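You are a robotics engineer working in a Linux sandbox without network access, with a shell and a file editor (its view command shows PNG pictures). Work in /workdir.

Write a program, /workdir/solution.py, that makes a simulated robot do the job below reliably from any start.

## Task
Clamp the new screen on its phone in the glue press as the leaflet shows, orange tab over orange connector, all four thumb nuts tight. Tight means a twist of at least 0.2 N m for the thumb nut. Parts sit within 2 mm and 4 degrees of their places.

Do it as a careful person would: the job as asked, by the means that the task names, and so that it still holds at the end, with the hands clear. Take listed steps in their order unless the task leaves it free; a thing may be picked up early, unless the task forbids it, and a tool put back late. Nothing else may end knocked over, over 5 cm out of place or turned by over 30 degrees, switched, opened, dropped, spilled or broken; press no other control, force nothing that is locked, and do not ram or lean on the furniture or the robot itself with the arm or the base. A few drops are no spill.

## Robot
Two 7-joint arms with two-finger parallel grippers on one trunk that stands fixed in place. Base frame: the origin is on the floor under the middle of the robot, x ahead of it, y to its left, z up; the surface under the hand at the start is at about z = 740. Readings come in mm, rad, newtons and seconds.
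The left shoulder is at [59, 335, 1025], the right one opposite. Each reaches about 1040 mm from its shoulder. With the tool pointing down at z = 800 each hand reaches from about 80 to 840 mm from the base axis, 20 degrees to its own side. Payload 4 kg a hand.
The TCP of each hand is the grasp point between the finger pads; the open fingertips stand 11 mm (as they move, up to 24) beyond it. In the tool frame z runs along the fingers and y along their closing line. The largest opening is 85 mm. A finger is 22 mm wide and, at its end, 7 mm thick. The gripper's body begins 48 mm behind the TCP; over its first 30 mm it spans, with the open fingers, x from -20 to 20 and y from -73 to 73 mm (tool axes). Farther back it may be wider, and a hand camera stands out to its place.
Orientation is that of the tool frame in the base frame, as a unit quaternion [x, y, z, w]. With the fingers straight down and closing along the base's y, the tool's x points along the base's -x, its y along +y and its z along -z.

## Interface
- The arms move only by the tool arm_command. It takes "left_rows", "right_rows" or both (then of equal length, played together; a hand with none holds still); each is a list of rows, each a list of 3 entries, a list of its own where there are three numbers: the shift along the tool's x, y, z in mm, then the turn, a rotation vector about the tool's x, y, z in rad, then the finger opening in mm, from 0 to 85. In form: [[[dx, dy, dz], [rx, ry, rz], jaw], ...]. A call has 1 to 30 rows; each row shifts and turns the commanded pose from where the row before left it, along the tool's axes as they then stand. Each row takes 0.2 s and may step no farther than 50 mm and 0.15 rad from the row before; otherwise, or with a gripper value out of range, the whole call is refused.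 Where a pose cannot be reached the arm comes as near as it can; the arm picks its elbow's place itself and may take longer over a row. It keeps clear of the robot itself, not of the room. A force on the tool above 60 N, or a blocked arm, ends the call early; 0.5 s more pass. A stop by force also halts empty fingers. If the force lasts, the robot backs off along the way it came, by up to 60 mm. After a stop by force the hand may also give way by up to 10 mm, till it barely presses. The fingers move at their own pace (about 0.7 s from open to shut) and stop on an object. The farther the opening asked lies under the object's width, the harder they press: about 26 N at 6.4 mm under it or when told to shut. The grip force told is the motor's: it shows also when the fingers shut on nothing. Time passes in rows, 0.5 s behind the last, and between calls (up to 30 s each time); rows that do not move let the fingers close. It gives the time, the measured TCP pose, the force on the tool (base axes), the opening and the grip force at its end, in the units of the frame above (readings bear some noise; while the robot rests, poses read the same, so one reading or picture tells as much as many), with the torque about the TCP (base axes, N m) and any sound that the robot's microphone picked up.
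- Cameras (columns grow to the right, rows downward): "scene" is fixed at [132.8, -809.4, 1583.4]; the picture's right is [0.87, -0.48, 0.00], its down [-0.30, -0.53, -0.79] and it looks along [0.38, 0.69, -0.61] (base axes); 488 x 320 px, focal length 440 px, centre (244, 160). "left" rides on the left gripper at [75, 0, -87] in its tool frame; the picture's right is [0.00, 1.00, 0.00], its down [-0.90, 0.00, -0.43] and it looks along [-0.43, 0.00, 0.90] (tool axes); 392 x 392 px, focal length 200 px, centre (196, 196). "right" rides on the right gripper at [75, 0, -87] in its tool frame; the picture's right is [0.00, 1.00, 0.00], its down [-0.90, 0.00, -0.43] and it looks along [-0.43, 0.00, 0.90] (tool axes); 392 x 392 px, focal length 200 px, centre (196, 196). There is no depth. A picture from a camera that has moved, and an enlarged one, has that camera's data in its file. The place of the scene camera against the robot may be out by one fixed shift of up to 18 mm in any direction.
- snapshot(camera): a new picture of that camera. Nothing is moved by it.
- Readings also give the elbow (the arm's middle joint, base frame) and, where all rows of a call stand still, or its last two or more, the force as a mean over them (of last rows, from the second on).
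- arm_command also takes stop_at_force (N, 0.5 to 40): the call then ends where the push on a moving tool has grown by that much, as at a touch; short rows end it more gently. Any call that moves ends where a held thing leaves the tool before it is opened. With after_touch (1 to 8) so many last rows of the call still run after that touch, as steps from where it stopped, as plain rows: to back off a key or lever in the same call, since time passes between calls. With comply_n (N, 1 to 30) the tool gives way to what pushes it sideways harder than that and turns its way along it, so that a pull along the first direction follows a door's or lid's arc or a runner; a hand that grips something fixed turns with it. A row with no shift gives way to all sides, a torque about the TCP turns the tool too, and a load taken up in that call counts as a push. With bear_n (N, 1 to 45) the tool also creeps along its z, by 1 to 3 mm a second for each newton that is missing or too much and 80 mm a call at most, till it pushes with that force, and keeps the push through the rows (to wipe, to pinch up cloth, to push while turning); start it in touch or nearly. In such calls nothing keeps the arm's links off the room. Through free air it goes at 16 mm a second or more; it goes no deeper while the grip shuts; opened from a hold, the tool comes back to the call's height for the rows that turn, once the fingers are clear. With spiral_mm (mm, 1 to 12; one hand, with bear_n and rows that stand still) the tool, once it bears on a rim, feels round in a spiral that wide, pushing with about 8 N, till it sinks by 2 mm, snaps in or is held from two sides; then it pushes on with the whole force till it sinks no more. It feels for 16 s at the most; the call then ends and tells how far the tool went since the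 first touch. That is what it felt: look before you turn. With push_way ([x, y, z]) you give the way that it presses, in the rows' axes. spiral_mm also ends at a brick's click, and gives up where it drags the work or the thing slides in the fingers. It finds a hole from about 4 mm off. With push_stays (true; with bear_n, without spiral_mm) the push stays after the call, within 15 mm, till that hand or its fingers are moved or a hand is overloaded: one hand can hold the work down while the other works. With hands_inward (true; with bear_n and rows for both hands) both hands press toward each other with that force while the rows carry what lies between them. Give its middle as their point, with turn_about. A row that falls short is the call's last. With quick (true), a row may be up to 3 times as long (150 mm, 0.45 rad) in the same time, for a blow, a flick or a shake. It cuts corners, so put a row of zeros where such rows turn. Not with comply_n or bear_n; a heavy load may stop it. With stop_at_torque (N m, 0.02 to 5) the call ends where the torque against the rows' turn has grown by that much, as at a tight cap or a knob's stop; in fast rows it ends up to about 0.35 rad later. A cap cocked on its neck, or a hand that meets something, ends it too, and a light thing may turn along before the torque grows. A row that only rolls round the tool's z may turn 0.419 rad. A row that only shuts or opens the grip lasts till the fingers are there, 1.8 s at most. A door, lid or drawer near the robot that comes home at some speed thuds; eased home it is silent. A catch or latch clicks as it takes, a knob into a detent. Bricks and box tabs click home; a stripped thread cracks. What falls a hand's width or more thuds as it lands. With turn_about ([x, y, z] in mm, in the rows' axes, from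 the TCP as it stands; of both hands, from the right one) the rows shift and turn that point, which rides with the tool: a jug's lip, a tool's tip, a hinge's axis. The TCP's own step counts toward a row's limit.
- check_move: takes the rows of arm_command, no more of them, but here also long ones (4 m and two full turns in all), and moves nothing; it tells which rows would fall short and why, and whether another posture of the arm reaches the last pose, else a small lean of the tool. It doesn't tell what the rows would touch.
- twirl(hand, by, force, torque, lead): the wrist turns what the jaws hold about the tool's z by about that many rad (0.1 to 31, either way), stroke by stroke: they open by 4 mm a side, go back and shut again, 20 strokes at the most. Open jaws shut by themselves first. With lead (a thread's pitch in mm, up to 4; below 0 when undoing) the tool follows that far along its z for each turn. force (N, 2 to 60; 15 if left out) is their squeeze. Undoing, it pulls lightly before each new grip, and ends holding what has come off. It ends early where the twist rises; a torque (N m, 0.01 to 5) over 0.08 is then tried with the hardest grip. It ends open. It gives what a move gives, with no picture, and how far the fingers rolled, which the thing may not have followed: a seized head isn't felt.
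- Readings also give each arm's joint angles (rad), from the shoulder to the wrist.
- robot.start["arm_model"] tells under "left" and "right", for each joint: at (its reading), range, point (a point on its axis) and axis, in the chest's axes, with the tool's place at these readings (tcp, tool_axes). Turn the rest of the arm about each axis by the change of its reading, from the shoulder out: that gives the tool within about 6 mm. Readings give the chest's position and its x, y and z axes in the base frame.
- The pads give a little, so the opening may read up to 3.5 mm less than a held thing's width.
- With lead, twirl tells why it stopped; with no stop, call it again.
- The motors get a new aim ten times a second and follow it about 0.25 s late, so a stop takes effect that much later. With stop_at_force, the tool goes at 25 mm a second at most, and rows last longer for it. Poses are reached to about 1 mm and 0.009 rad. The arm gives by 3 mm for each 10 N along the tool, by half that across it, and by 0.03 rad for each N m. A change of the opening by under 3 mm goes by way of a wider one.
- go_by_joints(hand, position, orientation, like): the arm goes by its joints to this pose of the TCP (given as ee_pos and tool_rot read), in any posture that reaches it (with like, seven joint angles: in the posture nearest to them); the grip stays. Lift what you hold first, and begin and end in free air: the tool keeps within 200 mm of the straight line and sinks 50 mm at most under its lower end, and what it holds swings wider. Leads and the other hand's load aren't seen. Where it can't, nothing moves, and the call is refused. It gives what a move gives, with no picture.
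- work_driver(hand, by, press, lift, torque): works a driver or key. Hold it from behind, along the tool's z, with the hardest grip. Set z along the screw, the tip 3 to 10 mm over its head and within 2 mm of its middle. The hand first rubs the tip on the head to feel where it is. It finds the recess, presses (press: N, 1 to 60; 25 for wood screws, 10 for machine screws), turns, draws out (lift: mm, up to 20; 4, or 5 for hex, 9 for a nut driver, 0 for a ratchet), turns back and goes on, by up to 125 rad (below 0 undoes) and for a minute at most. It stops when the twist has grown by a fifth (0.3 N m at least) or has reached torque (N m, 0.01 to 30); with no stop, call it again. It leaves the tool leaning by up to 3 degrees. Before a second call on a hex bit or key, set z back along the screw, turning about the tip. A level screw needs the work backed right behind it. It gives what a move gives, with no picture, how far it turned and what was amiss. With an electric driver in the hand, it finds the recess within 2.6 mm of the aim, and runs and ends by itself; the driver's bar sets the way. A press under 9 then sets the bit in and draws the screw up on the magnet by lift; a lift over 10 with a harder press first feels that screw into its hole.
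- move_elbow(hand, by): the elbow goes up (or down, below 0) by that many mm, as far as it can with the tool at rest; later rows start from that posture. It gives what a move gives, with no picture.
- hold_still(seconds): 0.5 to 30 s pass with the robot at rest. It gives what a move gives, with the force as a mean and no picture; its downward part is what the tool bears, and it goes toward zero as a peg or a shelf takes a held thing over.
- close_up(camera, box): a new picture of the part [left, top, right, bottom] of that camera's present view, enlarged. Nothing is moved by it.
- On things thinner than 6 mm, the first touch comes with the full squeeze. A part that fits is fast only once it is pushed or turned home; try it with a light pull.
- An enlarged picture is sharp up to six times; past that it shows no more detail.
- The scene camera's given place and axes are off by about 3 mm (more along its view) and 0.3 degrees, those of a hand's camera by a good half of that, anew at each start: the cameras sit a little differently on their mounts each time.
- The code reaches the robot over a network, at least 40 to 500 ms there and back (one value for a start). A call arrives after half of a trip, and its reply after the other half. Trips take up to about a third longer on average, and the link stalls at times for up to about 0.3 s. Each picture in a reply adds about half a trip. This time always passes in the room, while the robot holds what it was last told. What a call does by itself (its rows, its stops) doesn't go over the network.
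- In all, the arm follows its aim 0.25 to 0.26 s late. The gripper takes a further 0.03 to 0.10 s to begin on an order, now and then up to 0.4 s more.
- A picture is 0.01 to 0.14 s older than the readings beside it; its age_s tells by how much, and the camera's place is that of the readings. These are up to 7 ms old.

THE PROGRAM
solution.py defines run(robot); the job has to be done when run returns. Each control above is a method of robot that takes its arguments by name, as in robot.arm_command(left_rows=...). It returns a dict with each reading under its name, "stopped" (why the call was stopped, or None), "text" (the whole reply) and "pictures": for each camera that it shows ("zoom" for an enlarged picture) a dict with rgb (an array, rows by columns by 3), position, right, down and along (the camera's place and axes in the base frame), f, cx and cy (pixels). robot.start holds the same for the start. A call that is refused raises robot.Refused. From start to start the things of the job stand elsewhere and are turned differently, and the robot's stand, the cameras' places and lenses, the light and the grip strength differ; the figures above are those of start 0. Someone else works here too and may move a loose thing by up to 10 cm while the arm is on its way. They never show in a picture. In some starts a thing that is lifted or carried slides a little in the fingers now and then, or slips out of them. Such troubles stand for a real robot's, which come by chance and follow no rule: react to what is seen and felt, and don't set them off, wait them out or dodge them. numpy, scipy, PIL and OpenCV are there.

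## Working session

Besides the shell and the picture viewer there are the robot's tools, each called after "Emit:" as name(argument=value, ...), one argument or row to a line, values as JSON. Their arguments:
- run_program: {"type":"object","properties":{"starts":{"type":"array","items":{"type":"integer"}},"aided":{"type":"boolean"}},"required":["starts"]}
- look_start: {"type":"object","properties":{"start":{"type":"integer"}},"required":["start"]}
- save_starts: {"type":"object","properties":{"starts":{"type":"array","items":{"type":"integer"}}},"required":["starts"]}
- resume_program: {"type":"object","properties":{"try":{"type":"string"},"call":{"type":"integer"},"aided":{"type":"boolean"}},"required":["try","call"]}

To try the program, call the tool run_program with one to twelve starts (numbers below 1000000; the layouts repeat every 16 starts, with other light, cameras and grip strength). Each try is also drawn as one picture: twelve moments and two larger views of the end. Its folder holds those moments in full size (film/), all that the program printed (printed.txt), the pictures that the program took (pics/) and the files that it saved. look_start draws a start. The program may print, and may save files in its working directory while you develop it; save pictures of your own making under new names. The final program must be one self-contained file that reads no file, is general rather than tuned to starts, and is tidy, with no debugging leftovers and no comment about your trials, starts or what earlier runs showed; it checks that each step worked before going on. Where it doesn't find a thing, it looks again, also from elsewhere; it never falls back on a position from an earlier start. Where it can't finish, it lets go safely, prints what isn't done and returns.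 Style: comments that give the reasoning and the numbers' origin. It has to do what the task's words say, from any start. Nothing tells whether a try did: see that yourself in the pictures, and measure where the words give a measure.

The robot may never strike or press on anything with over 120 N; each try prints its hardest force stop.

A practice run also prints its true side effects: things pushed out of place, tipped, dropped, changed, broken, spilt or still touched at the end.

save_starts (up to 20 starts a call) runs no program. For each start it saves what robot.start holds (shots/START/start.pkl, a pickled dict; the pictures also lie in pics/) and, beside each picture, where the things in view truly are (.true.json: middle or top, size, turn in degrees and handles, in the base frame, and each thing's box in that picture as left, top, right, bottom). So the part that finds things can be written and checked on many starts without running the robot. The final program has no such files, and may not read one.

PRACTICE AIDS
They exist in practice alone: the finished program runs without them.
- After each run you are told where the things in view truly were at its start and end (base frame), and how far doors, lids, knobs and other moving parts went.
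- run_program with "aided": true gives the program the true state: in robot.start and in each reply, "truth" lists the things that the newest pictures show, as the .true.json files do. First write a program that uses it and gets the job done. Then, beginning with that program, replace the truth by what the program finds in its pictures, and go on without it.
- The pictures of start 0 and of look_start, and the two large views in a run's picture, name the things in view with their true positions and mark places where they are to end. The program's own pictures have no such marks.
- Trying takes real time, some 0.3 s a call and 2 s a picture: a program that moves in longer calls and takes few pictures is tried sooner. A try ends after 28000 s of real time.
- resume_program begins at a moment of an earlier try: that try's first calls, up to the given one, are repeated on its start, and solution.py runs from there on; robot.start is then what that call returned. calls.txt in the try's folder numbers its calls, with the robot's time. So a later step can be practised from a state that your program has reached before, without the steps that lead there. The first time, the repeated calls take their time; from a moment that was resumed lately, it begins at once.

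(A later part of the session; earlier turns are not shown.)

```bash
cd /workdir; cat dev/p1_model.py dev/p2_vision.py | head -c 29000
```

```text
"""Clamp a new screen on its phone in the glue press.

The leaflet's order is: mould, phone, screen, pressure pad, press plate, four rubber buffers,
four thumb nuts. The hand cameras first survey the bench and are calibrated on the press. Each
part is then looked at closely, gripped, measured in the fingers, lowered by feel and looked at
again in its place. Last, the nuts are tightened crosswise against the wrist's torque reading.

Lengths are in mm, angles in rad, forces in N. A pose is a 4 x 4 matrix in the base frame.
"""
from contextlib import suppress
from dataclasses import dataclass
from functools import lru_cache
from itertools import product

import cv2
import numpy as np
from scipy.ndimage import gaussian_filter1d, map_coordinates
from scipy.optimize import linprog
from scipy.spatial.transform import Rotation


class Trouble(Exception):
    """A step has gone wrong; the bench has to be looked over before it is tried again."""


# ------------------------------------------------------------------------------------------------
# Poses
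# ------------------------------------------------------------------------------------------------

UP = np.array([0.0, 0.0, 1.0])


def rotation(vector):
    return cv2.Rodrigues(np.array(vector, float))[0]


def pose_of(position=(0, 0, 0), axes=np.eye(3)):
    pose = np.eye(4)
    pose[:3, :3], pose[:3, 3] = axes, position
    return pose


def level_pose(x=0.0, y=0.0, z=0.0, yaw=0.0):
    return pose_of((x, y, z), rotation(yaw * UP))


def shifted(pose, shift):
    """The pose moved along the base axes."""
    return pose_of(pose[:3, 3] + shift, pose[:3, :3])


def nudged(pose, change):
    """The pose after a shift and a turn (six numbers) along its own axes."""
    return pose @ pose_of(change[:3], rotation(change[3:]))


def raised(pose, height):
    return shifted(pose, height * UP)


def change_between(pose, other):
    """The shift and turn that nudge the one pose into the other."""
    step = inverse(pose) @ other
    return np.r_[step[:3, 3], Rotation.from_matrix(step[:3, :3]).as_rotvec()]


def inverse(pose):
    return np.linalg.inv(pose)


def carry(pose, points):
    """Points given in the pose's own frame, in the frame that the pose is given in."""
    return np.asarray(points, float) @ pose[:3, :3].T + pose[:3, 3]


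def yaw_of(pose):
    return np.arctan2(pose[1, 0], pose[0, 0])


def tilt_of(pose):
    return np.arccos(np.clip(pose[2, 2], -1, 1))


def wrapped(angle, period=2 * np.pi):
    return (angle + period / 2) % period - period / 2


def apart(pose, other):
    """Distance as seen from above."""
    return np.linalg.norm(pose[:2, 3] - other[:2, 3])


def ramp(value, low, high):
    return np.clip((value - low) / (high - low), 0, 1)


# ------------------------------------------------------------------------------------------------
# The parts. Outlines were measured in calibrated close-ups, heights by touch. A part's frame has
# its origin in the middle of its underside, x along its length (towards the orange end) and z up.
# ------------------------------------------------------------------------------------------------

@dataclass
class Edges:
    """Points on edges that have one colour on their inner side."""
    colour: str
    points: np.ndarray   # x, y
    normals: np.ndarray  # pointing outward
    section: list        # corners of the wall under these points: (mm outward, z)


def side(colour, start, end, section, pitch=5.0):
    """A straight edge; the inside lies to the left on the way from start to end."""
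    start, end = np.array(start, float), np.array(end, float)
    length = np.linalg.norm(end - start)
    points = np.linspace(start, end, max(3, int(length / pitch) + 1))
    dx, dy = (end - start) / length
    return Edges(colour, points, np.tile([dy, -dx], (len(points), 1)), section)


def joined(pieces):
    return Edges(pieces[0].colour, np.vstack([p.points for p in pieces]),
                 np.vstack([p.normals for p in pieces]), pieces[0].section)


def rectangle(colour, x0, x1, y, section, corner=2.0, pitch=5.0):
    return joined([side(colour, (x0 + corner, -y), (x1 - corner, -y), section, pitch),
                   side(colour, (x1, corner - y), (x1, y - corner), section, pitch),
                   side(colour, (x1 - corner, y), (x0 + corner, y), section, pitch),
                   side(colour, (x0, y - corner), (x0, corner - y), section, pitch)])


def circle(colour, radius, section, count=48, middle=(0, 0)):
    angles = np.arange(count) * 2 * np.pi / count
    normals = np.stack([np.cos(angles), np.sin(angles)], 1)
    return Edges(colour, np.add(middle, radius * normals), normals, section)


def mirrored(edges):
    """The edges and their mirror images in the other three quadrants."""
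    return joined([Edges(edges.colour, edges.points * sign, edges.normals * sign, edges.section)
                   for sign in ((1, 1), (-1, 1), (1, -1), (-1, -1))])


def wall(height):
    return [(0, 0), (0, height)]


def rounded(height, radius, foot=0.0):
    """A wall whose upper edge is rounded."""
    arc = np.linspace(0, np.pi / 2, 5)
    return [(0, foot), *zip(radius * (np.cos(arc) - 1), height + radius * (np.sin(arc) - 1))]


def printed(z):
    return [(0, z)]


@dataclass(eq=False)
class Kind:
    """What is known beforehand about one sort of part."""
    name: str
    size: tuple            # length, width, height
    edges: list
    spot: tuple            # colour and x, y of a patch from which the search for it starts
    period: float = np.pi  # it is the same after this turn; 0 for a round part
    grip: float = 0.0      # width between the fingers
    tips: float = 0.0      # height of the fingertips over its underside when it is gripped
    posts: tuple = ()      # x, y, radius and top of round things that stand on it

    @property
    def round(self):
        return self.period == 0


QUADRANTS = [(1, 1), (-1, -1), (1, -1), (-1, 1)]  # crosswise, the order for tightening

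# The press's frame lies in the top of its base, with x along the phone.
BASE_HEIGHT = 12.0
STUDS = [(44.0 * a, 46.5 * b) for a, b in QUADRANTS]
RIVETS = [(77.0 * a, 55.0 * b) for a, b in QUADRANTS]
STUD_HEIGHT, SHOULDER_HEIGHT, GUIDE_HEIGHT = 49.1, 22.0, 4.0
BOARD_HEIGHT, PEDESTAL_HEIGHT = 5.7, 12.7  # the parts board, and its rests for phone and screen
MOULD_FLOOR, PHONE_FLOOR = 5.5, 7.3
KNOB_TOP = 32.0
PITCH = 1.0  # M6 thread

RIVET_EDGES = joined([circle('metal', 3.9, printed(0.4), 16, rivet) for rivet in RIVETS])
PRESS = Kind('press', (174, 130, 0), spot=('metal', RIVETS[0]),
             edges=[RIVET_EDGES, rectangle('shaded', -87, 87, 65, printed(0), 8, 12)],
             posts=tuple((*stud, *post) for stud in STUDS
                         for post in ((3, STUD_HEIGHT), (6, SHOULDER_HEIGHT))))
BOARD = Kind('parts board', (160, 270, BOARD_HEIGHT), spot=('metal', (65, 120)),
             edges=[rectangle('metal', -80, 80, 135, wall(BOARD_HEIGHT), 8, 12)])
MOULD = Kind('mould', (126, 60, 9.5), spot=('green', (0, 0)), grip=60, tips=1.5, edges=[
    mirrored(side('green', (38, 29.9), (2, 29.9), wall(5))),
    mirrored(side('green', (57, 29.9), (45, 29.9), wall(8.5), 4)),
    mirrored(side('green', (62.9, 1), (62.9, 5), wall(5))),
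    mirrored(side('green', (62.9, 13), (62.9, 25), wall(5) + [(-1.2, 8.5)], 4))])
PHONE = Kind('phone', (116, 52, 8.6), spot=('yellow', (47, 0)), period=2 * np.pi, grip=52, tips=1.8,
             edges=[rectangle('yellow', 39.65, 53.8, 9.0, printed(PHONE_FLOOR), pitch=2.5),
                    rectangle('shaded', -19.85, 33.9, 20.0, printed(PHONE_FLOOR)),
                    rectangle('green', -49.75, -24.0, 20.0, printed(PHONE_FLOOR), pitch=4)])
TAB_EDGES = rectangle('yellow', 43.7, 56.1, 9.05, printed(2.7), pitch=2)
SCREEN = Kind('screen', (112.6, 48.6, 2.6), spot=('yellow', (50, 0)), period=2 * np.pi, grip=48.6,
              tips=-0.4, edges=[
                  TAB_EDGES,
                  mirrored(side('shaded', (51, 24.3), (2, 24.3), printed(2.6))),
                  mirrored(side('shaded', (56.1, 12), (56.1, 20), printed(2.6), 2.5)),
                  side('shaded', (-56.1, 9), (-56.1, -9), printed(2.6), 3)])
# In the phone, the gap round the screen is as dark as its glass; only the tab shows its place.
TAB = Kind('tab', SCREEN.size, [TAB_EDGES], SCREEN.spot, SCREEN.period)
PAD = Kind('pressure pad', (112, 48, 9), spot=('red', (0, 0)), grip=48, tips=2.0,
           edges=[rectangle('red', -56, 56, 24, rounded(9, 2), 5, 4)])
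# The plate is gripped by its knob, whose head is 26 mm wide and stands 16 to 32 mm high.
PLATE = Kind('press plate', (132, 120, 8), spot=('dark', (0, 0)), grip=26, tips=12.0,
             posts=((0, 0, 13, KNOB_TOP),),
             edges=[rectangle('pale', -66, 66, 60, rounded(8, 1.6), 4),
                    circle('dark', 12.7, [(0, 16), (0, 30.2)], 24)])
BUFFER = Kind('rubber buffer', (18, 18, 10), spot=('yellow', (0, 0)), period=0, grip=18, tips=1.8,
              edges=[circle('yellow', 8.95, wall(9.8))])
# A buffer that has fallen may stay on its side, like a wheel; x is then along its axis.
ON_ITS_SIDE = Kind('buffer on its side', (10, 18, 18), spot=BUFFER.spot, edges=[
    mirrored(side('yellow', (5, 0.5), (5, 3), [(0, 0.3), (0, 17.3)], 1)),
    mirrored(side('yellow', (5, 5), (5, 6), [(0, 1.8), (0, 15.8)], 1)),
    mirrored(side('yellow', (4, 9), (0.5, 9), [
        (9 * np.cos(a) - 9, 8.8 + 9 * np.sin(a)) for a in np.linspace(-0.8, 0.8, 9)], 1))])
# The nut's head has twelve sides, 26 mm across the corners, and stands on a neck 4 mm high.
NUT = Kind('thumb nut', (26, 26, 14), spot=('dark', (0, 0)), period=0, grip=26, tips=2.5,
           edges=[circle('glossy', 12.65, [(0, 4.2), (0, 13.7)])])

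NEEDED = {MOULD: 1, PHONE: 1, SCREEN: 1, PAD: 1, PLATE: 1, BUFFER: 4, NUT: 4}  # in leaflet order
# The heights of their undersides over the press's base.
PHONE_LEVEL, SCREEN_LEVEL, PAD_LEVEL, PLATE_LEVEL, BUFFER_LEVEL, NUT_LEVEL = np.cumsum(
    [MOULD_FLOOR, PHONE_FLOOR] + [kind.size[2] for kind in (SCREEN, PAD, PLATE, BUFFER)])


@dataclass(eq=False)
class Part:
    kind: Kind
    pose: np.ndarray

    @property
    def true_kind(self):
        return BUFFER if self.kind is ON_ITS_SIDE else self.kind

    @property
    def top(self):
        posts = [self.pose[2, 3] + top for *_, top in self.kind.posts]
        return max([*self.corners()[:, 2], *posts])

    def corners(self, margin=0.0):
        """The corners of a box round the part."""
        length, width, height = self.kind.size
        return carry(self.pose, [(a * (length / 2 + margin), b * (width / 2 + margin), z)
                                 for a, b in QUADRANTS for z in (0, height)])

    def astray(self, pose):
        """How far, at most, a corner lies from where this pose has it, as seen from above."""
        offsets = self.corners() - Part(self.kind, pose).corners()
        return np.hypot(offsets[:, 0], offsets[:, 1]).max()

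    def beside(self, points):
        """How far points lie outside the part's outline (below 0: inside), and how far over it."""
        local = carry(inverse(self.pose), points)
        length, width, height = self.kind.size
        if self.kind.round:
            return np.hypot(local[..., 0], local[..., 1]) - length / 2, local[..., 2] - height
        out = abs(local[..., :2]) - (length / 2, width / 2)
        return (np.linalg.norm(np.maximum(out, 0), axis=-1) + np.minimum(out.max(-1), 0),
                local[..., 2] - height)

    def clearance(self, points):
        """How near the points come to the part, if within 8 mm. Heights count fourfold, being
        known that much better than places."""
        points = points[points[:, 2] < self.top + 2]
        if len(points) == 0:
            return 8.0
        aside, over = self.beside(points)
        gaps = [np.maximum(aside, 4 * over).min()]
        local = carry(inverse(self.pose), points)
        for x, y, radius, top in self.kind.posts:
            aside = np.hypot(local[:, 0] - x, local[:, 1] - y) - radius
            gaps.append(np.maximum(aside, 4 * (local[:, 2] - top)).min())
        return min(gaps)


# ------------------------------------------------------------------------------------------------
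# The hand, in the tool's frame
# ------------------------------------------------------------------------------------------------

TOOL_DOWN = np.diag([-1.0, 1.0, -1.0])
CAMERA_PITCH = np.arctan2(0.43, 0.9028)
NOMINAL_MOUNT = pose_of((75, 0, -87.5), np.array([
    [0, 1, 0], [-np.cos(CAMERA_PITCH), 0, -np.sin(CAMERA_PITCH)],
    [-np.sin(CAMERA_PITCH), 0, np.cos(CAMERA_PITCH)]]).T)
FINGER_HALF_WIDTH, FINGER_THICKNESS = 11.0, 7.3


def tip_reach(opening):
    """How far the fingertips stand beyond the TCP. They swing on a link 57.5 mm long, whose end
    stands 37 mm out when they are open: 10.8 mm then, 23.9 mm when they are shut."""
    return 10.8 + np.sqrt(57.5 ** 2 - (37 - (85 - opening) / 2) ** 2) - 44.0


def prism(x_range, outline):
    """The 2 x 2 x 2 corners of a body with a four-sided outline in y and z."""
    return np.array([[(x, y, z) for y, z in outline] for x in x_range], float).reshape(2, 2, 2, 3)


def block(x_range, y_range, z_range):
    return prism(x_range, list(product(y_range, z_range)))


def finger_bodies(opening):
    """The pad, its carrier and the links of both fingers."""
    tip, face = tip_reach(opening), opening / 2
    one = [block((-FINGER_HALF_WIDTH, FINGER_HALF_WIDTH), (face, face + FINGER_THICKNESS),
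                 (tip - 38, tip)),
           prism((-13.5, 13.5), [(face + 3, tip - 48), (face + 6, tip - 19),
                                 (face + 28, tip - 48), (face + 12, tip - 19)]),
           prism((-20, 20), [(7, -78), (face + 2, tip - 39), (70, -78), (face + 31, tip - 46)])]
    return one + [body * (1, -1, 1) for body in one]


PALM = block((-20, 20), (-45, 45), (-78, -48))
HOUSING = block((-40, 40), (-45, 45), (-140, -78))
CAMERA_BODY = block((50, 105), (-25, 25), (-118, -78))
HAND_CORNERS = np.reshape(finger_bodies(85) + [HOUSING, CAMERA_BODY], (-1, 3))


def filled(body, pitch):
    """Points all through a body, no farther apart than the pitch."""
    for axis in range(3):
        first, last = np.moveaxis(body, axis, 0)
        count = int(np.ceil(np.linalg.norm(last - first, axis=-1).max() / pitch)) + 1
        body = np.linspace(first, last, count, axis=axis)
    return body.reshape(-1, 3)


@lru_cache(maxsize=None)
def hand_points(opening, shut):
    """Points of the hand as it shuts from one opening to another."""
    fingers = [filled(body, 6) for width in (opening, shut) for body in finger_bodies(width)]
    return np.vstack(fingers + [filled(body, 20) for body in (PALM, HOUSING, CAMERA_BODY)])


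# ------------------------------------------------------------------------------------------------
# Pictures
# ------------------------------------------------------------------------------------------------

def likeness(colour, rgb):
    """How much pixels look like a colour, about 0 to 1. The pixels are scaled so that the bench's
    blue channel is 1. Shares of the channel sum are used, as they hardly depend on the light:
    blue less red is about 0.33 on the bench and the press, 0.2 on the clear plate and 0 on grey."""
    red, green, blue = np.moveaxis(rgb / (rgb.sum(-1, keepdims=True) + 0.05), -1, 0)
    if colour == 'green':
        return ramp(green - np.maximum(red, blue), 0.04, 0.14)
    if colour == 'red':
        return ramp(red - np.maximum(green, blue), 0.18, 0.30)
    if colour == 'yellow':
        return ramp(np.minimum(red, green) - blue, 0.08, 0.20)
    if colour == 'pale':  # only the step from one side of an edge to the other has a meaning
        return (0.4 - (blue - red)) / 0.08
    if colour == 'shaded':  # likewise
        return -np.log(rgb.max(-1) + 0.02) / 0.3
    # A glossy black wall mirrors the bench, to about 0.25; shadows on the bench have over 0.4.
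    bluish = ramp(blue - red, *((0.20, 0.38) if colour == 'glossy' else (0.10, 0.24)))
    if colour == 'blue':
        return bluish
    if colour == 'metal':
        return (1 - bluish) * ramp(rgb.min(-1), 0.15, 0.3)
    grey = (1 - 0.9 * bluish) * ramp(np.ptp(rgb, axis=-1), 0.3, 0.15)
    return grey * ramp(rgb.max(-1), 0.7, 0.35)


def stated_tool(picture):
    """The tool's pose as a picture's data give it; its axes are finer than the readings'."""
    axes = np.stack([picture['right'], picture['down'], picture['along']], 1)
    stated = pose_of(picture['position'], Rotation.from_matrix(axes).as_matrix())
    return stated @ inverse(NOMINAL_MOUNT)


class Camera:
    """A hand camera's calibration."""

    def __init__(self, picture, tool):
        self.mount = NOMINAL_MOUNT
        self.shifts = []
        self.note(picture, tool)
        rgb = picture['rgb'].astype(float)
        bench = rgb[(rgb[..., 2] > 1.6 * rgb[..., 0]) & (rgb[..., 2] > 60)]
        self.level = np.median(bench[:, 2]) if len(bench) else 200.0

    def note(self, picture, tool):
        """The place that a picture states and the TCP's reading differ by a fixed shift of about
        1 mm. Its median over all pictures so far is taken as the bias."""
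        self.shifts.append(stated_tool(picture)[:3, 3] - tool[:3, 3])
        self.bias = np.median(self.shifts, axis=0)


class View:
    """A picture of a hand camera, with what is needed to measure in it."""

    def __init__(self, picture, camera, opening):
        self.camera, self.opening = camera, opening
        self.rgb = picture['rgb'].astype(np.float32) / np.float32(camera.level)
        self.focus = picture['f']
        self.centre = np.array([picture['cx'], picture['cy']]) - 0.5  # pixel middles are at +0.5
        self.stated_tool = stated_tool(picture)
        self.hidden = np.zeros(self.rgb.shape[:2], np.uint8)
        for body in finger_bodies(opening) + [PALM]:
            self.hide(carry(self.tool, body.reshape(-1, 3)))

    @property
    def tool(self):
        return shifted(self.stated_tool, -self.camera.bias)

    @property
    def pose(self):
        return self.tool @ self.camera.mount

    def project(self, points):
        local = carry(inverse(self.pose), points)
        return local[..., :2] / np.maximum(local[..., 2:], 1) * self.focus + self.centre

    def hide(self, points):
        """Leaves out what lies behind the convex body with these corners."""
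        hull = cv2.convexHull(np.clip(self.project(points), -2e4, 2e4).round().astype(np.int32))
        cv2.fillConvexPoly(self.hidden, hull, 1)
        cv2.polylines(self.hidden, [hull], True, 1, 1 + int(self.focus / 150))

    def shows(self, pixels):
        at = [pixels[..., 1], pixels[..., 0]]
        return map_coordinates(self.hidden, at, order=0, mode='constant', cval=1) == 0

    def colours(self, pixels):
        at = [pixels[..., 1], pixels[..., 0]]
        return np.stack([map_coordinates(self.rgb[..., c], at, order=1, mode='nearest')
                         for c in range(3)], -1)


# ------------------------------------------------------------------------------------------------
# Coarse search: the bench as seen from straight above
# ------------------------------------------------------------------------------------------------

MAP_CORNER = np.array([230.0, -480.0])  # with MAP_SIZE: all that the hands reach on the bench
MAP_SIZE = (760, 1120)                  # one cell a millimetre


def look_up(grid, points):
    """The values of a map at base-frame points."""
    rows = np.clip(points[..., 0] - MAP_CORNER[0] + 0.5, 0, MAP_SIZE[0] - 1).astype(np.int32)
    columns = np.clip(points[..., 1] - MAP_CORNER[1] + 0.5, 0, MAP_SIZE[1] - 1).astype(np.int32)
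    return grid[rows, columns]


def map_points(z):
    """The base-frame point of each map cell, on the plane at height z."""
    return np.dstack([np.moveaxis(np.indices(MAP_SIZE), 0, -1) + MAP_CORNER, np.full(MAP_SIZE, z)])


def top_view(views, z):
    """The views laid on the plane at height z; each cell comes from the view most straight over
    it. Cells that no view shows are black, like the floor."""
    rgb = np.zeros(MAP_SIZE + (3,), np.float32)
    best = np.full(MAP_SIZE, np.inf, np.float32)
    rows, columns = np.indices(MAP_SIZE, np.float32, sparse=True)
    on_plane = np.array([[0, 1, MAP_CORNER[0]], [1, 0, MAP_CORNER[1]], [0, 0, z], [0, 0, 1]])
    for view in views:
        lens = np.diag([view.focus, view.focus, 1.0])
        lens[:2, 2] = view.centre
        warp = (lens @ inverse(view.pose)[:3] @ on_plane, MAP_SIZE[::-1])
        hidden = cv2.warpPerspective(view.hidden, *warp, borderValue=1,
                                     flags=cv2.WARP_INVERSE_MAP | cv2.INTER_NEAREST)
        colours = cv2.warpPerspective(view.rgb, *warp, borderMode=cv2.BORDER_REPLICATE,
                                      flags=cv2.WARP_INVERSE_MAP | cv2.INTER_LINEAR)
        x, y = view.pose[:2, 3] - MAP_CORNER
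        offset = np.hypot(rows - x, columns - y)
        better = (hidden == 0) & (offset < best)
        rgb[better], best[better] = colours[better], offset[better]
    return cv2.GaussianBlur(rgb, (0, 0), 0.8)


def wall_in(views, z):
    """The y of the wall on the left: where the blue bench ends. Where the views end sooner, so does
    the answer, which errs on the safe side."""
    blue = likeness('blue', top_view(views, z)) > 0.5
    ends = [row.nonzero()[0].max() for row in blue if row.sum() > 100]
    return MAP_CORNER[1] + np.percentile(ends, 70) if ends else -np.inf


def small_patches(patches, largest):
    """Drops the patches of more than so many square millimetres."""
    _, labels, stats, _ = cv2.connectedComponentsWithStats((patches > 0.4).astype(np.uint8))
    return patches * (stats[labels, cv2.CC_STAT_AREA] < largest)


def search(kind, views, z):
    """Places where a part of this kind may lie on a surface at height z, as (score, pose), the
    best first. The score is the share of its edges that show the right change of colour."""
    rgb = top_view(views, z + kind.size[2] * 0.6)
    colour, spot = kind.spot
    maps = {c: likeness(c, rgb) for c in {colour} | {edges.colour for edges in kind.edges}}
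    patches = maps[colour]
    if kind is PRESS:  # a rivet has 50 square mm; the board and the leaflet are grey too
        patches = small_patches(patches, 200)
    elif colour == 'dark':  # the screen has 5500; the floor is dark too
        patches = small_patches(patches, 9000)
    if kind.round:  # a ring's middle is its hole
        patches = cv2.blur(patches, (11, 11))
    step = 2 if kind.round or kind is PRESS else 5 if kind is BOARD else 3
    starts = np.argwhere(patches[::step, ::step] > 0.4) * step + MAP_CORNER
    if len(starts) == 0:
        return []
    span = 3.0 if kind in (PRESS, PHONE, SCREEN) else 4.5  # from an edge to the pixels compared
    least = 0.45 if kind.round else 0.3  # a glare may wash out half of a large part's edges
    found = []
    for yaw in np.arange(0, kind.period or 1e-3, np.radians(2 if kind is PRESS else 3)):
        turn = rotation(yaw * UP)[:2, :2]
        middles = (starts - turn @ spot).astype(np.float32)
        steps = []
        for edges in kind.edges:
            thin = slice(None, None, 1 + len(edges.points) // 50)
            points, normals = edges.points[thin] @ turn.T, edges.normals[thin] @ turn.T
            inner, outer = [look_up(maps[edges.colour], middles[:, None] + (points + d * normals))
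                            for d in (-span, span)]
            steps.append(np.clip(inner - outer, 0, 1))
        scores = np.hstack(steps).mean(1)
        found += [(scores[i], *middles[i], yaw) for i in np.flatnonzero(scores > least)]
    found = np.array(sorted(found, reverse=True)).reshape(-1, 4)
    places = []
    while len(found) and len(places) < 16:
        score, x, y, yaw = found[0]
        near = np.linalg.norm(found[:, 1:3] - (x, y), axis=1) < 0.8 * kind.size[1]
        # The score has a flat top, so its middle is a better guess than its highest point.
        turns = wrapped(found[:, 3] - yaw, kind.period or 1)
        top = near & (found[:, 0] > score - 0.04) & (abs(turns) < 0.2)
        places.append((score, level_pose(*found[top, 1:3].mean(0), z, yaw + turns[top].mean())))
        found = found[~near]
    return places


def search_aslant(kind, views, guess):
    """The pose of a part that lies near the guess at any slant. Poses drawn at random are scored
    as in search, and then drawn anew round the best of them, ever more closely."""
    maps = [(view, edges, likeness(edges.colour, cv2.GaussianBlur(view.rgb, (0, 0), 2)))
            for view in views for edges in kind.edges]
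    random = np.random.default_rng(0)
    middle, spread = np.zeros(6), np.array([12, 12, 15, 0.35, 0.35, 0.15])
    for _ in range(10):
        changes = random.normal(middle, spread, (500, 6))
        axes = guess[:3, :3] @ Rotation.from_rotvec(changes[:, 3:]).as_matrix()
        scores = 0
        for view, edges, like in maps:
            sides = np.array([edges.points + d * edges.normals for d in (-3, 3)])[:, ::2]
            points = np.insert(sides, 2, np.mean(edges.section, 0)[1], -1)[:, None]
            pixels = view.project(points @ axes.swapaxes(1, 2) + carry(guess, changes[:, None, :3]))
            inner, outer = map_coordinates(like, [pixels[..., 1], pixels[..., 0]], order=0)
            scores += (np.clip(inner - outer, 0, 1) * view.shows(pixels).all(0)).sum(1)
        best = changes[np.argsort(scores)[-20:]]
        middle, spread = best.mean(0), (spread + 2 * best.std(0)) / 3
    return nudged(guess, middle)


# ------------------------------------------------------------------------------------------------
# Fine measurement: fitting a part's edges to close-ups
# ------------------------------------------------------------------------------------------------

@dataclass
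class Sighting:
    """Edge points of a part and the pixels at which one view shows them."""
    view: View
    points: np.ndarray   # in the part's frame
    pixels: np.ndarray
    normals: np.ndarray  # across the edge, in the picture
    scale: np.ndarray    # mm a pixel
    expected: int        # how many points ought to show

    def misses(self, pose):
        """How far, in mm, the edges of a part at this pose lie from those seen."""
        offsets = self.view.project(carry(pose, self.points)) - self.pixels
        return (offsets * self.normals).sum(1) * self.scale


def sight(edges, view, pose, reach):
    """Looks for the edges within reach (mm) of where a part at this pose would have them."""
    eye = carry(inverse(pose), view.pose[:3, 3])
    # Of a wall's corners, the one that the camera sees farthest out makes the outline.
    out, height = np.array(edges.section, float).T
    eye_out = ((eye[:2] - edges.points) * edges.normals).sum(1)
    corner = np.argmax((out - eye_out[:, None]) / (eye[2] - height), axis=1)
    points = np.c_[edges.points + out[corner, None] * edges.normals, height[corner]]
    outward = np.c_[edges.normals, np.zeros(len(points))]
    pixels = view.project(carry(pose, points))
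    along = view.project(carry(pose, points + 0.1 * np.cross(UP, outward))) - pixels
    along /= np.linalg.norm(along, axis=1, keepdims=True) + 1e-9
    across = np.stack([along[:, 1], -along[:, 0]], 1)
    away = view.project(carry(pose, points + 0.1 * outward)) - pixels
    across *= np.sign((away * across).sum(1))[:, None]
    scale = np.linalg.norm(points - eye, axis=1) / view.focus

    # Colour profiles across the edge in half pixels, each the mean of five lines.
    span = max(reach / np.median(scale), 2.0)
    steps = np.arange(-int(2 * span) - 6, int(2 * span) + 7) / 2
    lines = pixels[:, None] + steps[:, None] * across[:, None]
    profile = np.mean([view.colours(lines + d * along[:, None]) for d in (-2, -1, 0, 1, 2)], axis=0)
    clear = view.shows(lines)
    slope = np.linalg.norm(gaussian_filter1d(profile, 1.6, axis=1, order=1), axis=2)
    like = likeness(edges.colour, profile)
    drop = np.clip(np.roll(like, 5, 1) - np.roll(like, -5, 1), 0, 1)
    before, after = np.roll(slope, 1, 1), np.roll(slope, -1, 1)
    usable = ((slope >= before) & (slope > after) & (drop > 0.2) & (slope > 0.006)
              & (abs(steps) <= span) & np.roll(clear, 5, 1) & np.roll(clear, -5, 1))
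    merit = usable * np.sqrt(slope) * drop * np.exp(-0.5 * (steps / span) ** 2)
    best = (np.arange(len(points)), merit.argmax(1))
    seen = merit[best] > 0
    bend = np.maximum(2 * slope[best] - before[best] - after[best], 1e-9)
    peak = steps[best[1]] + 0.25 * (after[best] - before[best]) / bend  # top of the parabola
    due = clear[:, len(steps) // 2 - 5] & clear[:, len(steps) // 2 + 5]
    return Sighting(view, points[seen], (pixels + peak[:, None] * across)[seen], across[seen],
                    scale[seen], int((seen | due).sum()))


def robust_solve(misses, spread, tolerance, start):
    """The small changes that make misses(changes) least. spread is how large each is expected to
    be; misses well over the
```

```bash
cd /workdir; sed -n '/^def robust_solve/,$p' dev/p2_vision.py; cat dev/p3_arm.py
```

```text
def robust_solve(misses, spread, tolerance, start):
    """The small changes that make misses(changes) least. spread is how large each is expected to
    be; misses well over the tolerance hardly count. Neighbouring edge points share their errors,
    so each counts as if it were good to twice the tolerance."""
    x, unit = start / spread, np.eye(len(spread))
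    for widen in (4, 2, 1, 1, 1):  # Gauss-Newton steps, with ever less patience for outliers
        now = misses(x * spread)
        slopes = np.stack([(misses((x + 1e-3 * step) * spread) - now) / 1e-3 for step in unit])
        weighted = slopes / (1 + (now / (widen * tolerance)) ** 2) / (2 * tolerance) ** 2
        x = x - np.linalg.solve(weighted @ slopes.T + unit, weighted @ now + x)
    return x * spread


def fit(kind, views, guess, spread, reach=7.0):
    """Refines a part's pose; spread is the guess's doubt along and about the part's own axes.
    Returns the pose and the share of the visible edges that lie within 0.5 mm or a pixel of it."""
    pose, share = guess, 0.0
    spread = np.array(spread, float)
    if kind.round:
        spread[5] = 1e-6
    for reach in (reach, 0.6 * reach, min(reach, 2.5), 1.2, 0.9):
        sightings = [sight(edges, view, pose, reach) for view in views for edges in kind.edges]
        if sum(len(s.points) for s in sightings) < 12:
            return guess, 0.0

        def misses(change):
            return np.concatenate([s.misses(nudged(guess, change)) for s in sightings])

        change = robust_solve(misses, spread, max(0.12, reach / 8), change_between(guess, pose))
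        pose = nudged(guess, change)
        close = abs(misses(change)) < np.concatenate([np.maximum(s.scale, 0.5) for s in sightings])
        share = close.sum() / sum(s.expected for s in sightings)
    return pose, share


def best_of(fits):
    return max(fits, key=lambda result: result[1])


# ------------------------------------------------------------------------------------------------
# The arms
# ------------------------------------------------------------------------------------------------

# From the arm model: the links from shoulder to elbow, to wrist and to TCP.
UPPER_ARM, FOREARM, WRIST = 420.8, 314.4, 309.5
REACH = UPPER_ARM + FOREARM - 4  # the elbow is never quite straight
# How far to stay from the wall. The links reach about 60 mm beyond the elbow, 50 beyond the wrist.
ELBOW_ROOM, WRIST_ROOM, HAND_ROOM = 85.0, 62.0, 12.0
# The roll is the tool's heading as seen from its shoulder: at pi the camera is on the far side.
# The last joint ends just short of 0 and 2 pi, and near its ends the elbow swings out.
LEAST_ROLL, MOST_ROLL = 0.55, 5.75
GIVE = 0.3  # mm a newton, along the tool
ROW_SHIFT, ROW_TURN, ROW_ROLL, CALL_ROWS = 45.0, 0.145, 0.41, 30  # inside the interface's limits


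def tool_pose(position, heading, lean=(0, 0, 0)):
    """The tool pointing down, turned to a heading and then tipped by the rotation vector lean."""
    return pose_of(position, rotation(lean) @ rotation(heading * UP) @ TOOL_DOWN)


def lean_of(tool):
    axis = np.cross(-UP, tool[:3, 2])
    sine = np.linalg.norm(axis)
    return axis * np.arctan2(sine, -tool[2, 2]) / max(sine, 1e-9)


def heading_of(tool):
    return yaw_of(rotation(-lean_of(tool)) @ tool[:3, :3] @ TOOL_DOWN)


def wrist_of(tool):
    return tool[:3, 3] - WRIST * tool[:3, 2]


class Arm:
    def __init__(self, robot, name):
        self.robot, self.name = robot, name
        self.side = 1 if name == 'left' else -1
        self.shoulder = np.array([60.0, 330.0 * self.side, 1025.0])
        self.read(robot.start)
        self.aim = self.pose
        self.jaw = min(self.width, 85.0)  # the opening asked for
        self.lens = robot.start['pictures'][name]
        self.camera = Camera(self.lens, self.pose)
        self.wall = np.inf  # its y

    def read(self, reply):
        def reading(key):
            return np.array(reply[f'{self.name}_{key}'], float)

        self.pose = pose_of(reading('ee_pos'), Rotation.from_quat(reading('tool_rot')).as_matrix())
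        self.width = float(reading('grip_width'))
        self.force, self.torque = reading('contact_force'), reading('wrist_torque')
        self.elbow, self.joints = reading('elbow'), reading('joint angles')
        # The last joint tells the roll roughly, but without doubt about whole turns.
        rough = np.pi - self.side * self.usual_joints()[6]
        self.roll = rough + wrapped(self.roll_at(self.pose) - rough)

    def bearing(self, position):
        return np.arctan2(position[1] - self.shoulder[1], position[0] - self.shoulder[0])

    def roll_at(self, tool):
        return (heading_of(tool) - self.bearing(tool[:3, 3])) % (2 * np.pi)

    def stretch(self, tool):
        """The distance from shoulder to wrist."""
        return np.linalg.norm(wrist_of(tool) - self.shoulder)

    def within_reach(self, tool):
        """The pose, tipped about the TCP towards the shoulder as far as the arm's length asks."""
        if self.stretch(tool) <= REACH:
            return tool
        home, back = self.shoulder - tool[:3, 3], -tool[:3, 2]
        distance = np.linalg.norm(home)
        allowed = (distance ** 2 + WRIST ** 2 - REACH ** 2) / (2 * distance * WRIST)
        excess = np.arccos(back @ home / distance) - np.arccos(min(allowed, 1))
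        axis = np.cross(back, home)
        return pose_of(tool[:3, 3], rotation(axis / np.linalg.norm(axis) * excess) @ tool[:3, :3])

    def past_bounds(self, tool):
        """By how much hand or wrist would be too near the wall."""
        return max(carry(tool, HAND_CORNERS)[:, 1].max() + HAND_ROOM,
                   wrist_of(tool)[1] + WRIST_ROOM) - self.wall

    def allowed(self, tool):
        """The nearest pose that is within reach and keeps off the wall."""
        tool = self.within_reach(tool)
        return shifted(tool, (0, -max(self.past_bounds(tool), 0), 0))

    def elbow_circle(self, tool):
        """The circle on which the elbow can swing: its middle, and its spokes upward and leftward."""
        line = wrist_of(tool) - self.shoulder
        length = np.linalg.norm(line)
        along = (UPPER_ARM ** 2 - FOREARM ** 2 + length ** 2) / (2 * length)
        left = np.cross(UP, line)
        left *= np.sqrt(max(UPPER_ARM ** 2 - along ** 2, 1)) / np.linalg.norm(left)
        return self.shoulder + along * line / length, np.cross(line / length, left), left

    def swivel(self):
        """The angle by which the elbow has swung to the left from the top of its circle."""
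        middle, up, left = self.elbow_circle(self.pose)
        return np.arctan2((self.elbow - middle) @ left, (self.elbow - middle) @ up)

    def raise_elbow(self):
        sag = (1 - np.cos(self.swivel())) * self.elbow_circle(self.pose)[1][2]
        self.read(self.robot.move_elbow(hand=self.name, by=float(sag + 15)))

    def usual_joints(self):
        """Turned half round and bent backwards, a shoulder or a wrist holds the tool just the
        same, but soon meets a joint's limit. These are the angles with that undone."""
        joints = self.joints.copy()
        for three in (joints[:3], joints[4:]):
            if abs(three[0]) > 2:
                three[:] = wrapped(three * (1, -1, 1) + (np.pi, 0, np.pi))
        return joints

    def unmirror(self):
        """Goes into the usual posture, high over the bench and with the elbow off the wall."""
        if np.array_equal(self.usual_joints(), self.joints):
            return
        self.play(self.way_to(raised(self.aim, max(1050 - self.aim[2, 3], 1)), ROW_SHIFT))
        self.raise_elbow()
        with suppress(self.robot.Refused):  # it is tried again before the next way
            self.read(self.robot.go_by_joints(
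                hand=self.name, position=self.pose[:3, 3].tolist(), like=self.usual_joints().tolist(),
                orientation=Rotation.from_matrix(self.pose[:3, :3]).as_quat().tolist()))
            self.aim = self.pose

    def rows_clear_of_wall(self, changes):
        """How many of the rows may run before the elbow could get too near the wall. A clockwise
        roll of the tool swings it left by a quarter of that angle, by half in fast rows."""
        tool, swivel = self.aim, self.swivel()
        limit = max(self.wall - ELBOW_ROOM, self.elbow[1] + 5)
        for count, change in enumerate(changes):
            tool = nudged(tool, change)
            swivel += max(change[5], 0) * (0.5 if change[5] > ROW_TURN else 0.27)
            middle, up, left = self.elbow_circle(tool)
            if middle[1] + np.cos(swivel) * up[1] + np.sin(min(swivel, np.pi / 2)) * left[1] > limit:
                return count
        return len(changes)

    def play(self, changes, **options):
        """Runs rows of six numbers each. Returns why they were stopped, or None."""
        while len(changes):
            if self.rows_clear_of_wall(changes[:3]) < len(changes[:3]) and self.swivel() > 0.1:
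                self.raise_elbow()
            count = max(self.rows_clear_of_wall(changes[:CALL_ROWS]), 1)
            part, changes = changes[:count], changes[count:]
            options[f'{self.name}_rows'] = [[c[:3].tolist(), c[3:].tolist(), self.jaw] for c in part]
            reply = self.robot.arm_command(**options)
            self.read(reply)
            self.follow_aim(part, reply['stopped'])
            if 'bear_n' in options:  # the commanded pose has crept along
                self.aim = raised(self.aim, self.pose[2, 3] - self.aim[2, 3] - self.force[2] * GIVE)
            if reply['stopped']:
                return reply['stopped']
        return None

    def follow_aim(self, changes, stopped):
        """Rows move the commanded pose, which no reading tells. The tool comes to rest about
        0.4 mm from it, anew after each move, so a running mean of that error estimates it."""
        def distance(aim):
            return np.linalg.norm(change_between(aim, self.pose) * (1, 1, 1, 100, 100, 100))

        way = []
        for change in changes:
            way += [nudged(self.aim, share * change) for share in np.linspace(0, 1, 21)]
            self.aim = way[-1]
        if stopped:  # it then lies on the rows' line, as far along as the tool got
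            self.aim = min(way, key=distance)
        if distance(self.aim) > 4:
            self.aim = self.pose
        elif np.any(changes) and not stopped and np.linalg.norm(self.force) < 3:
            self.aim = nudged(self.aim, change_between(self.aim, self.pose) / 4)

    def way_to(self, goal, step):
        """Rows along the straight line to a pose, rolling the way that the last joint allows."""
        start, end = self.aim[:3, 3], goal[:3, 3]
        roll = self.roll + wrapped(self.roll_at(self.aim) - self.roll)
        headings = self.bearing(start) + roll, self.bearing(end) + self.roll_at(goal)
        count = int(np.linalg.norm(end - start) / step) + 1
        while True:
            stages = zip(*[np.linspace(a, b, count + 1)[1:] for a, b in (
                (start, end), headings, (lean_of(self.aim), lean_of(goal)))])
            poses = [self.aim] + [self.allowed(tool_pose(*stage)) for stage in stages]
            changes = np.array([change_between(a, b) for a, b in zip(poses, poses[1:])])
            turn = max(np.linalg.norm(changes[:, 3:], axis=1).max(), np.ptp(headings) / count)
            if turn <= ROW_TURN and np.linalg.norm(changes[:, :3], axis=1).max() <= ROW_SHIFT:
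                return changes
            count = max(count + 1, int(count * turn / ROW_TURN))

    def move(self, goal):
        """Goes through free air."""
        stopped = self.play(self.way_to(goal, ROW_SHIFT))
        if stopped:
            raise Trouble(f'the {self.name} arm was {stopped}')
        if np.linalg.norm(self.pose[:3, 3] - self.allowed(goal)[:3, 3]) > 12:
            raise Trouble(f'the {self.name} arm has fallen short')

    def feel(self, goal, step=5.0, force=6.0):
        """Goes until it touches something, and tells whether it did. A stop comes 0.25 s late and
        the arm gives by 1 mm for 3 N, so each mm of the step adds some 4 N to the touch."""
        return self.play(self.way_to(goal, step), stop_at_force=force) is not None

    def rise(self, height):
        self.move(raised(self.aim, height))

    def touch_down(self, depth, force=3.0):
        """Sinks slowly by so much at most, and tells whether it touched something."""
        return self.feel(raised(self.aim, -depth), step=1, force=force)

    def bear_down(self, changes, **options):
        """Runs rows while the tool presses straight down with 4 N."""
        self.play(changes, bear_n=4, push_way=list(-self.pose[2, :3]), **options)

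    def lowest(self):
        """The height of the fingertips."""
        return carry(self.pose, np.reshape(finger_bodies(self.width), (-1, 3)))[:, 2].min()

    def settle(self, goal, points, tolerance):
        """Goes to the goal again and again, until it comes to rest with the points (in the tool's
        frame) within the tolerance of where the goal has them; heights count less. The joints
        stop in steps, so each time the tool leans a hair differently, which brings other steps."""
        for attempt in range(24):
            off = (carry(self.pose, points) - carry(goal, points)) * (1, 1, 0.4)
            if np.linalg.norm(off, axis=1).max() < tolerance * (1 + attempt / 24):
                return
            lean = 0.003 * np.array([np.cos(2.4 * attempt), np.sin(2.4 * attempt), 0])
            self.feel(nudged(goal, (0, 0, 0, *lean)), force=3)

    def turning(self, axis, angle, step):
        """Rows that turn the tool clockwise, as seen from above, about a pose's vertical."""
        upright = np.linalg.norm(lean_of(self.pose)) < 0.02
        count = int(abs(angle) / min(step, ROW_ROLL if upright else ROW_TURN)) + 1
        if upright and apart(self.pose, axis) < 1:  # a pure roll may be faster than other rows
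            return [np.array([0, 0, 0, 0, 0, angle / count])] * count
        count = max(count, int(abs(angle) / ROW_TURN) + 1)
        pivot = pose_of(axis[:3, 3])
        turned = pivot @ level_pose(yaw=-angle / count) @ inverse(pivot) @ self.aim
        return [change_between(self.aim, turned)] * count

    def free_turn(self, axis):
        """How far the tool can turn clockwise about a pose's vertical."""
        pivot = pose_of(axis[:3, 3])
        for angle in np.arange(0, self.roll - LEAST_ROLL, 0.05):
            if self.stretch(pivot @ level_pose(yaw=-angle) @ inverse(pivot) @ self.pose) > REACH:
                return angle
        return self.roll - LEAST_ROLL

    def set_jaw(self, opening):
        self.jaw = float(np.clip(opening, 0, 85))
        self.play([np.zeros(6)])

    def grips(self, kind):
        """The pads give, so the opening may read up to 3.5 mm less than the part's width."""
        return -4 < self.width - kind.grip < 2

    def look(self, points):
        """A close-up that takes in these points."""
        local = carry(inverse(self.pose @ self.camera.mount), points)
        pixels = local[:, :2] / np.maximum(local[:, 2:], 1) * self.lens['f']
        pixels += self.lens['cx'], self.lens['cy']
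        whole = len(self.lens['rgb'])
        size = np.clip(np.ptp(pixels, axis=0).max(), whole / 6, whole)  # sharp up to six times
        corner = np.clip((pixels.min(0) + pixels.max(0) - size) / 2, 0, whole - size)
        return self.close_up([*corner, *(corner + size)])

    def close_up(self, box):
        reply = self.robot.close_up(camera=self.name, box=[float(v) for v in box])
        picture = reply['pictures']['zoom']
        self.camera.note(picture, self.pose)
        return View(picture, self.camera, self.width)
```

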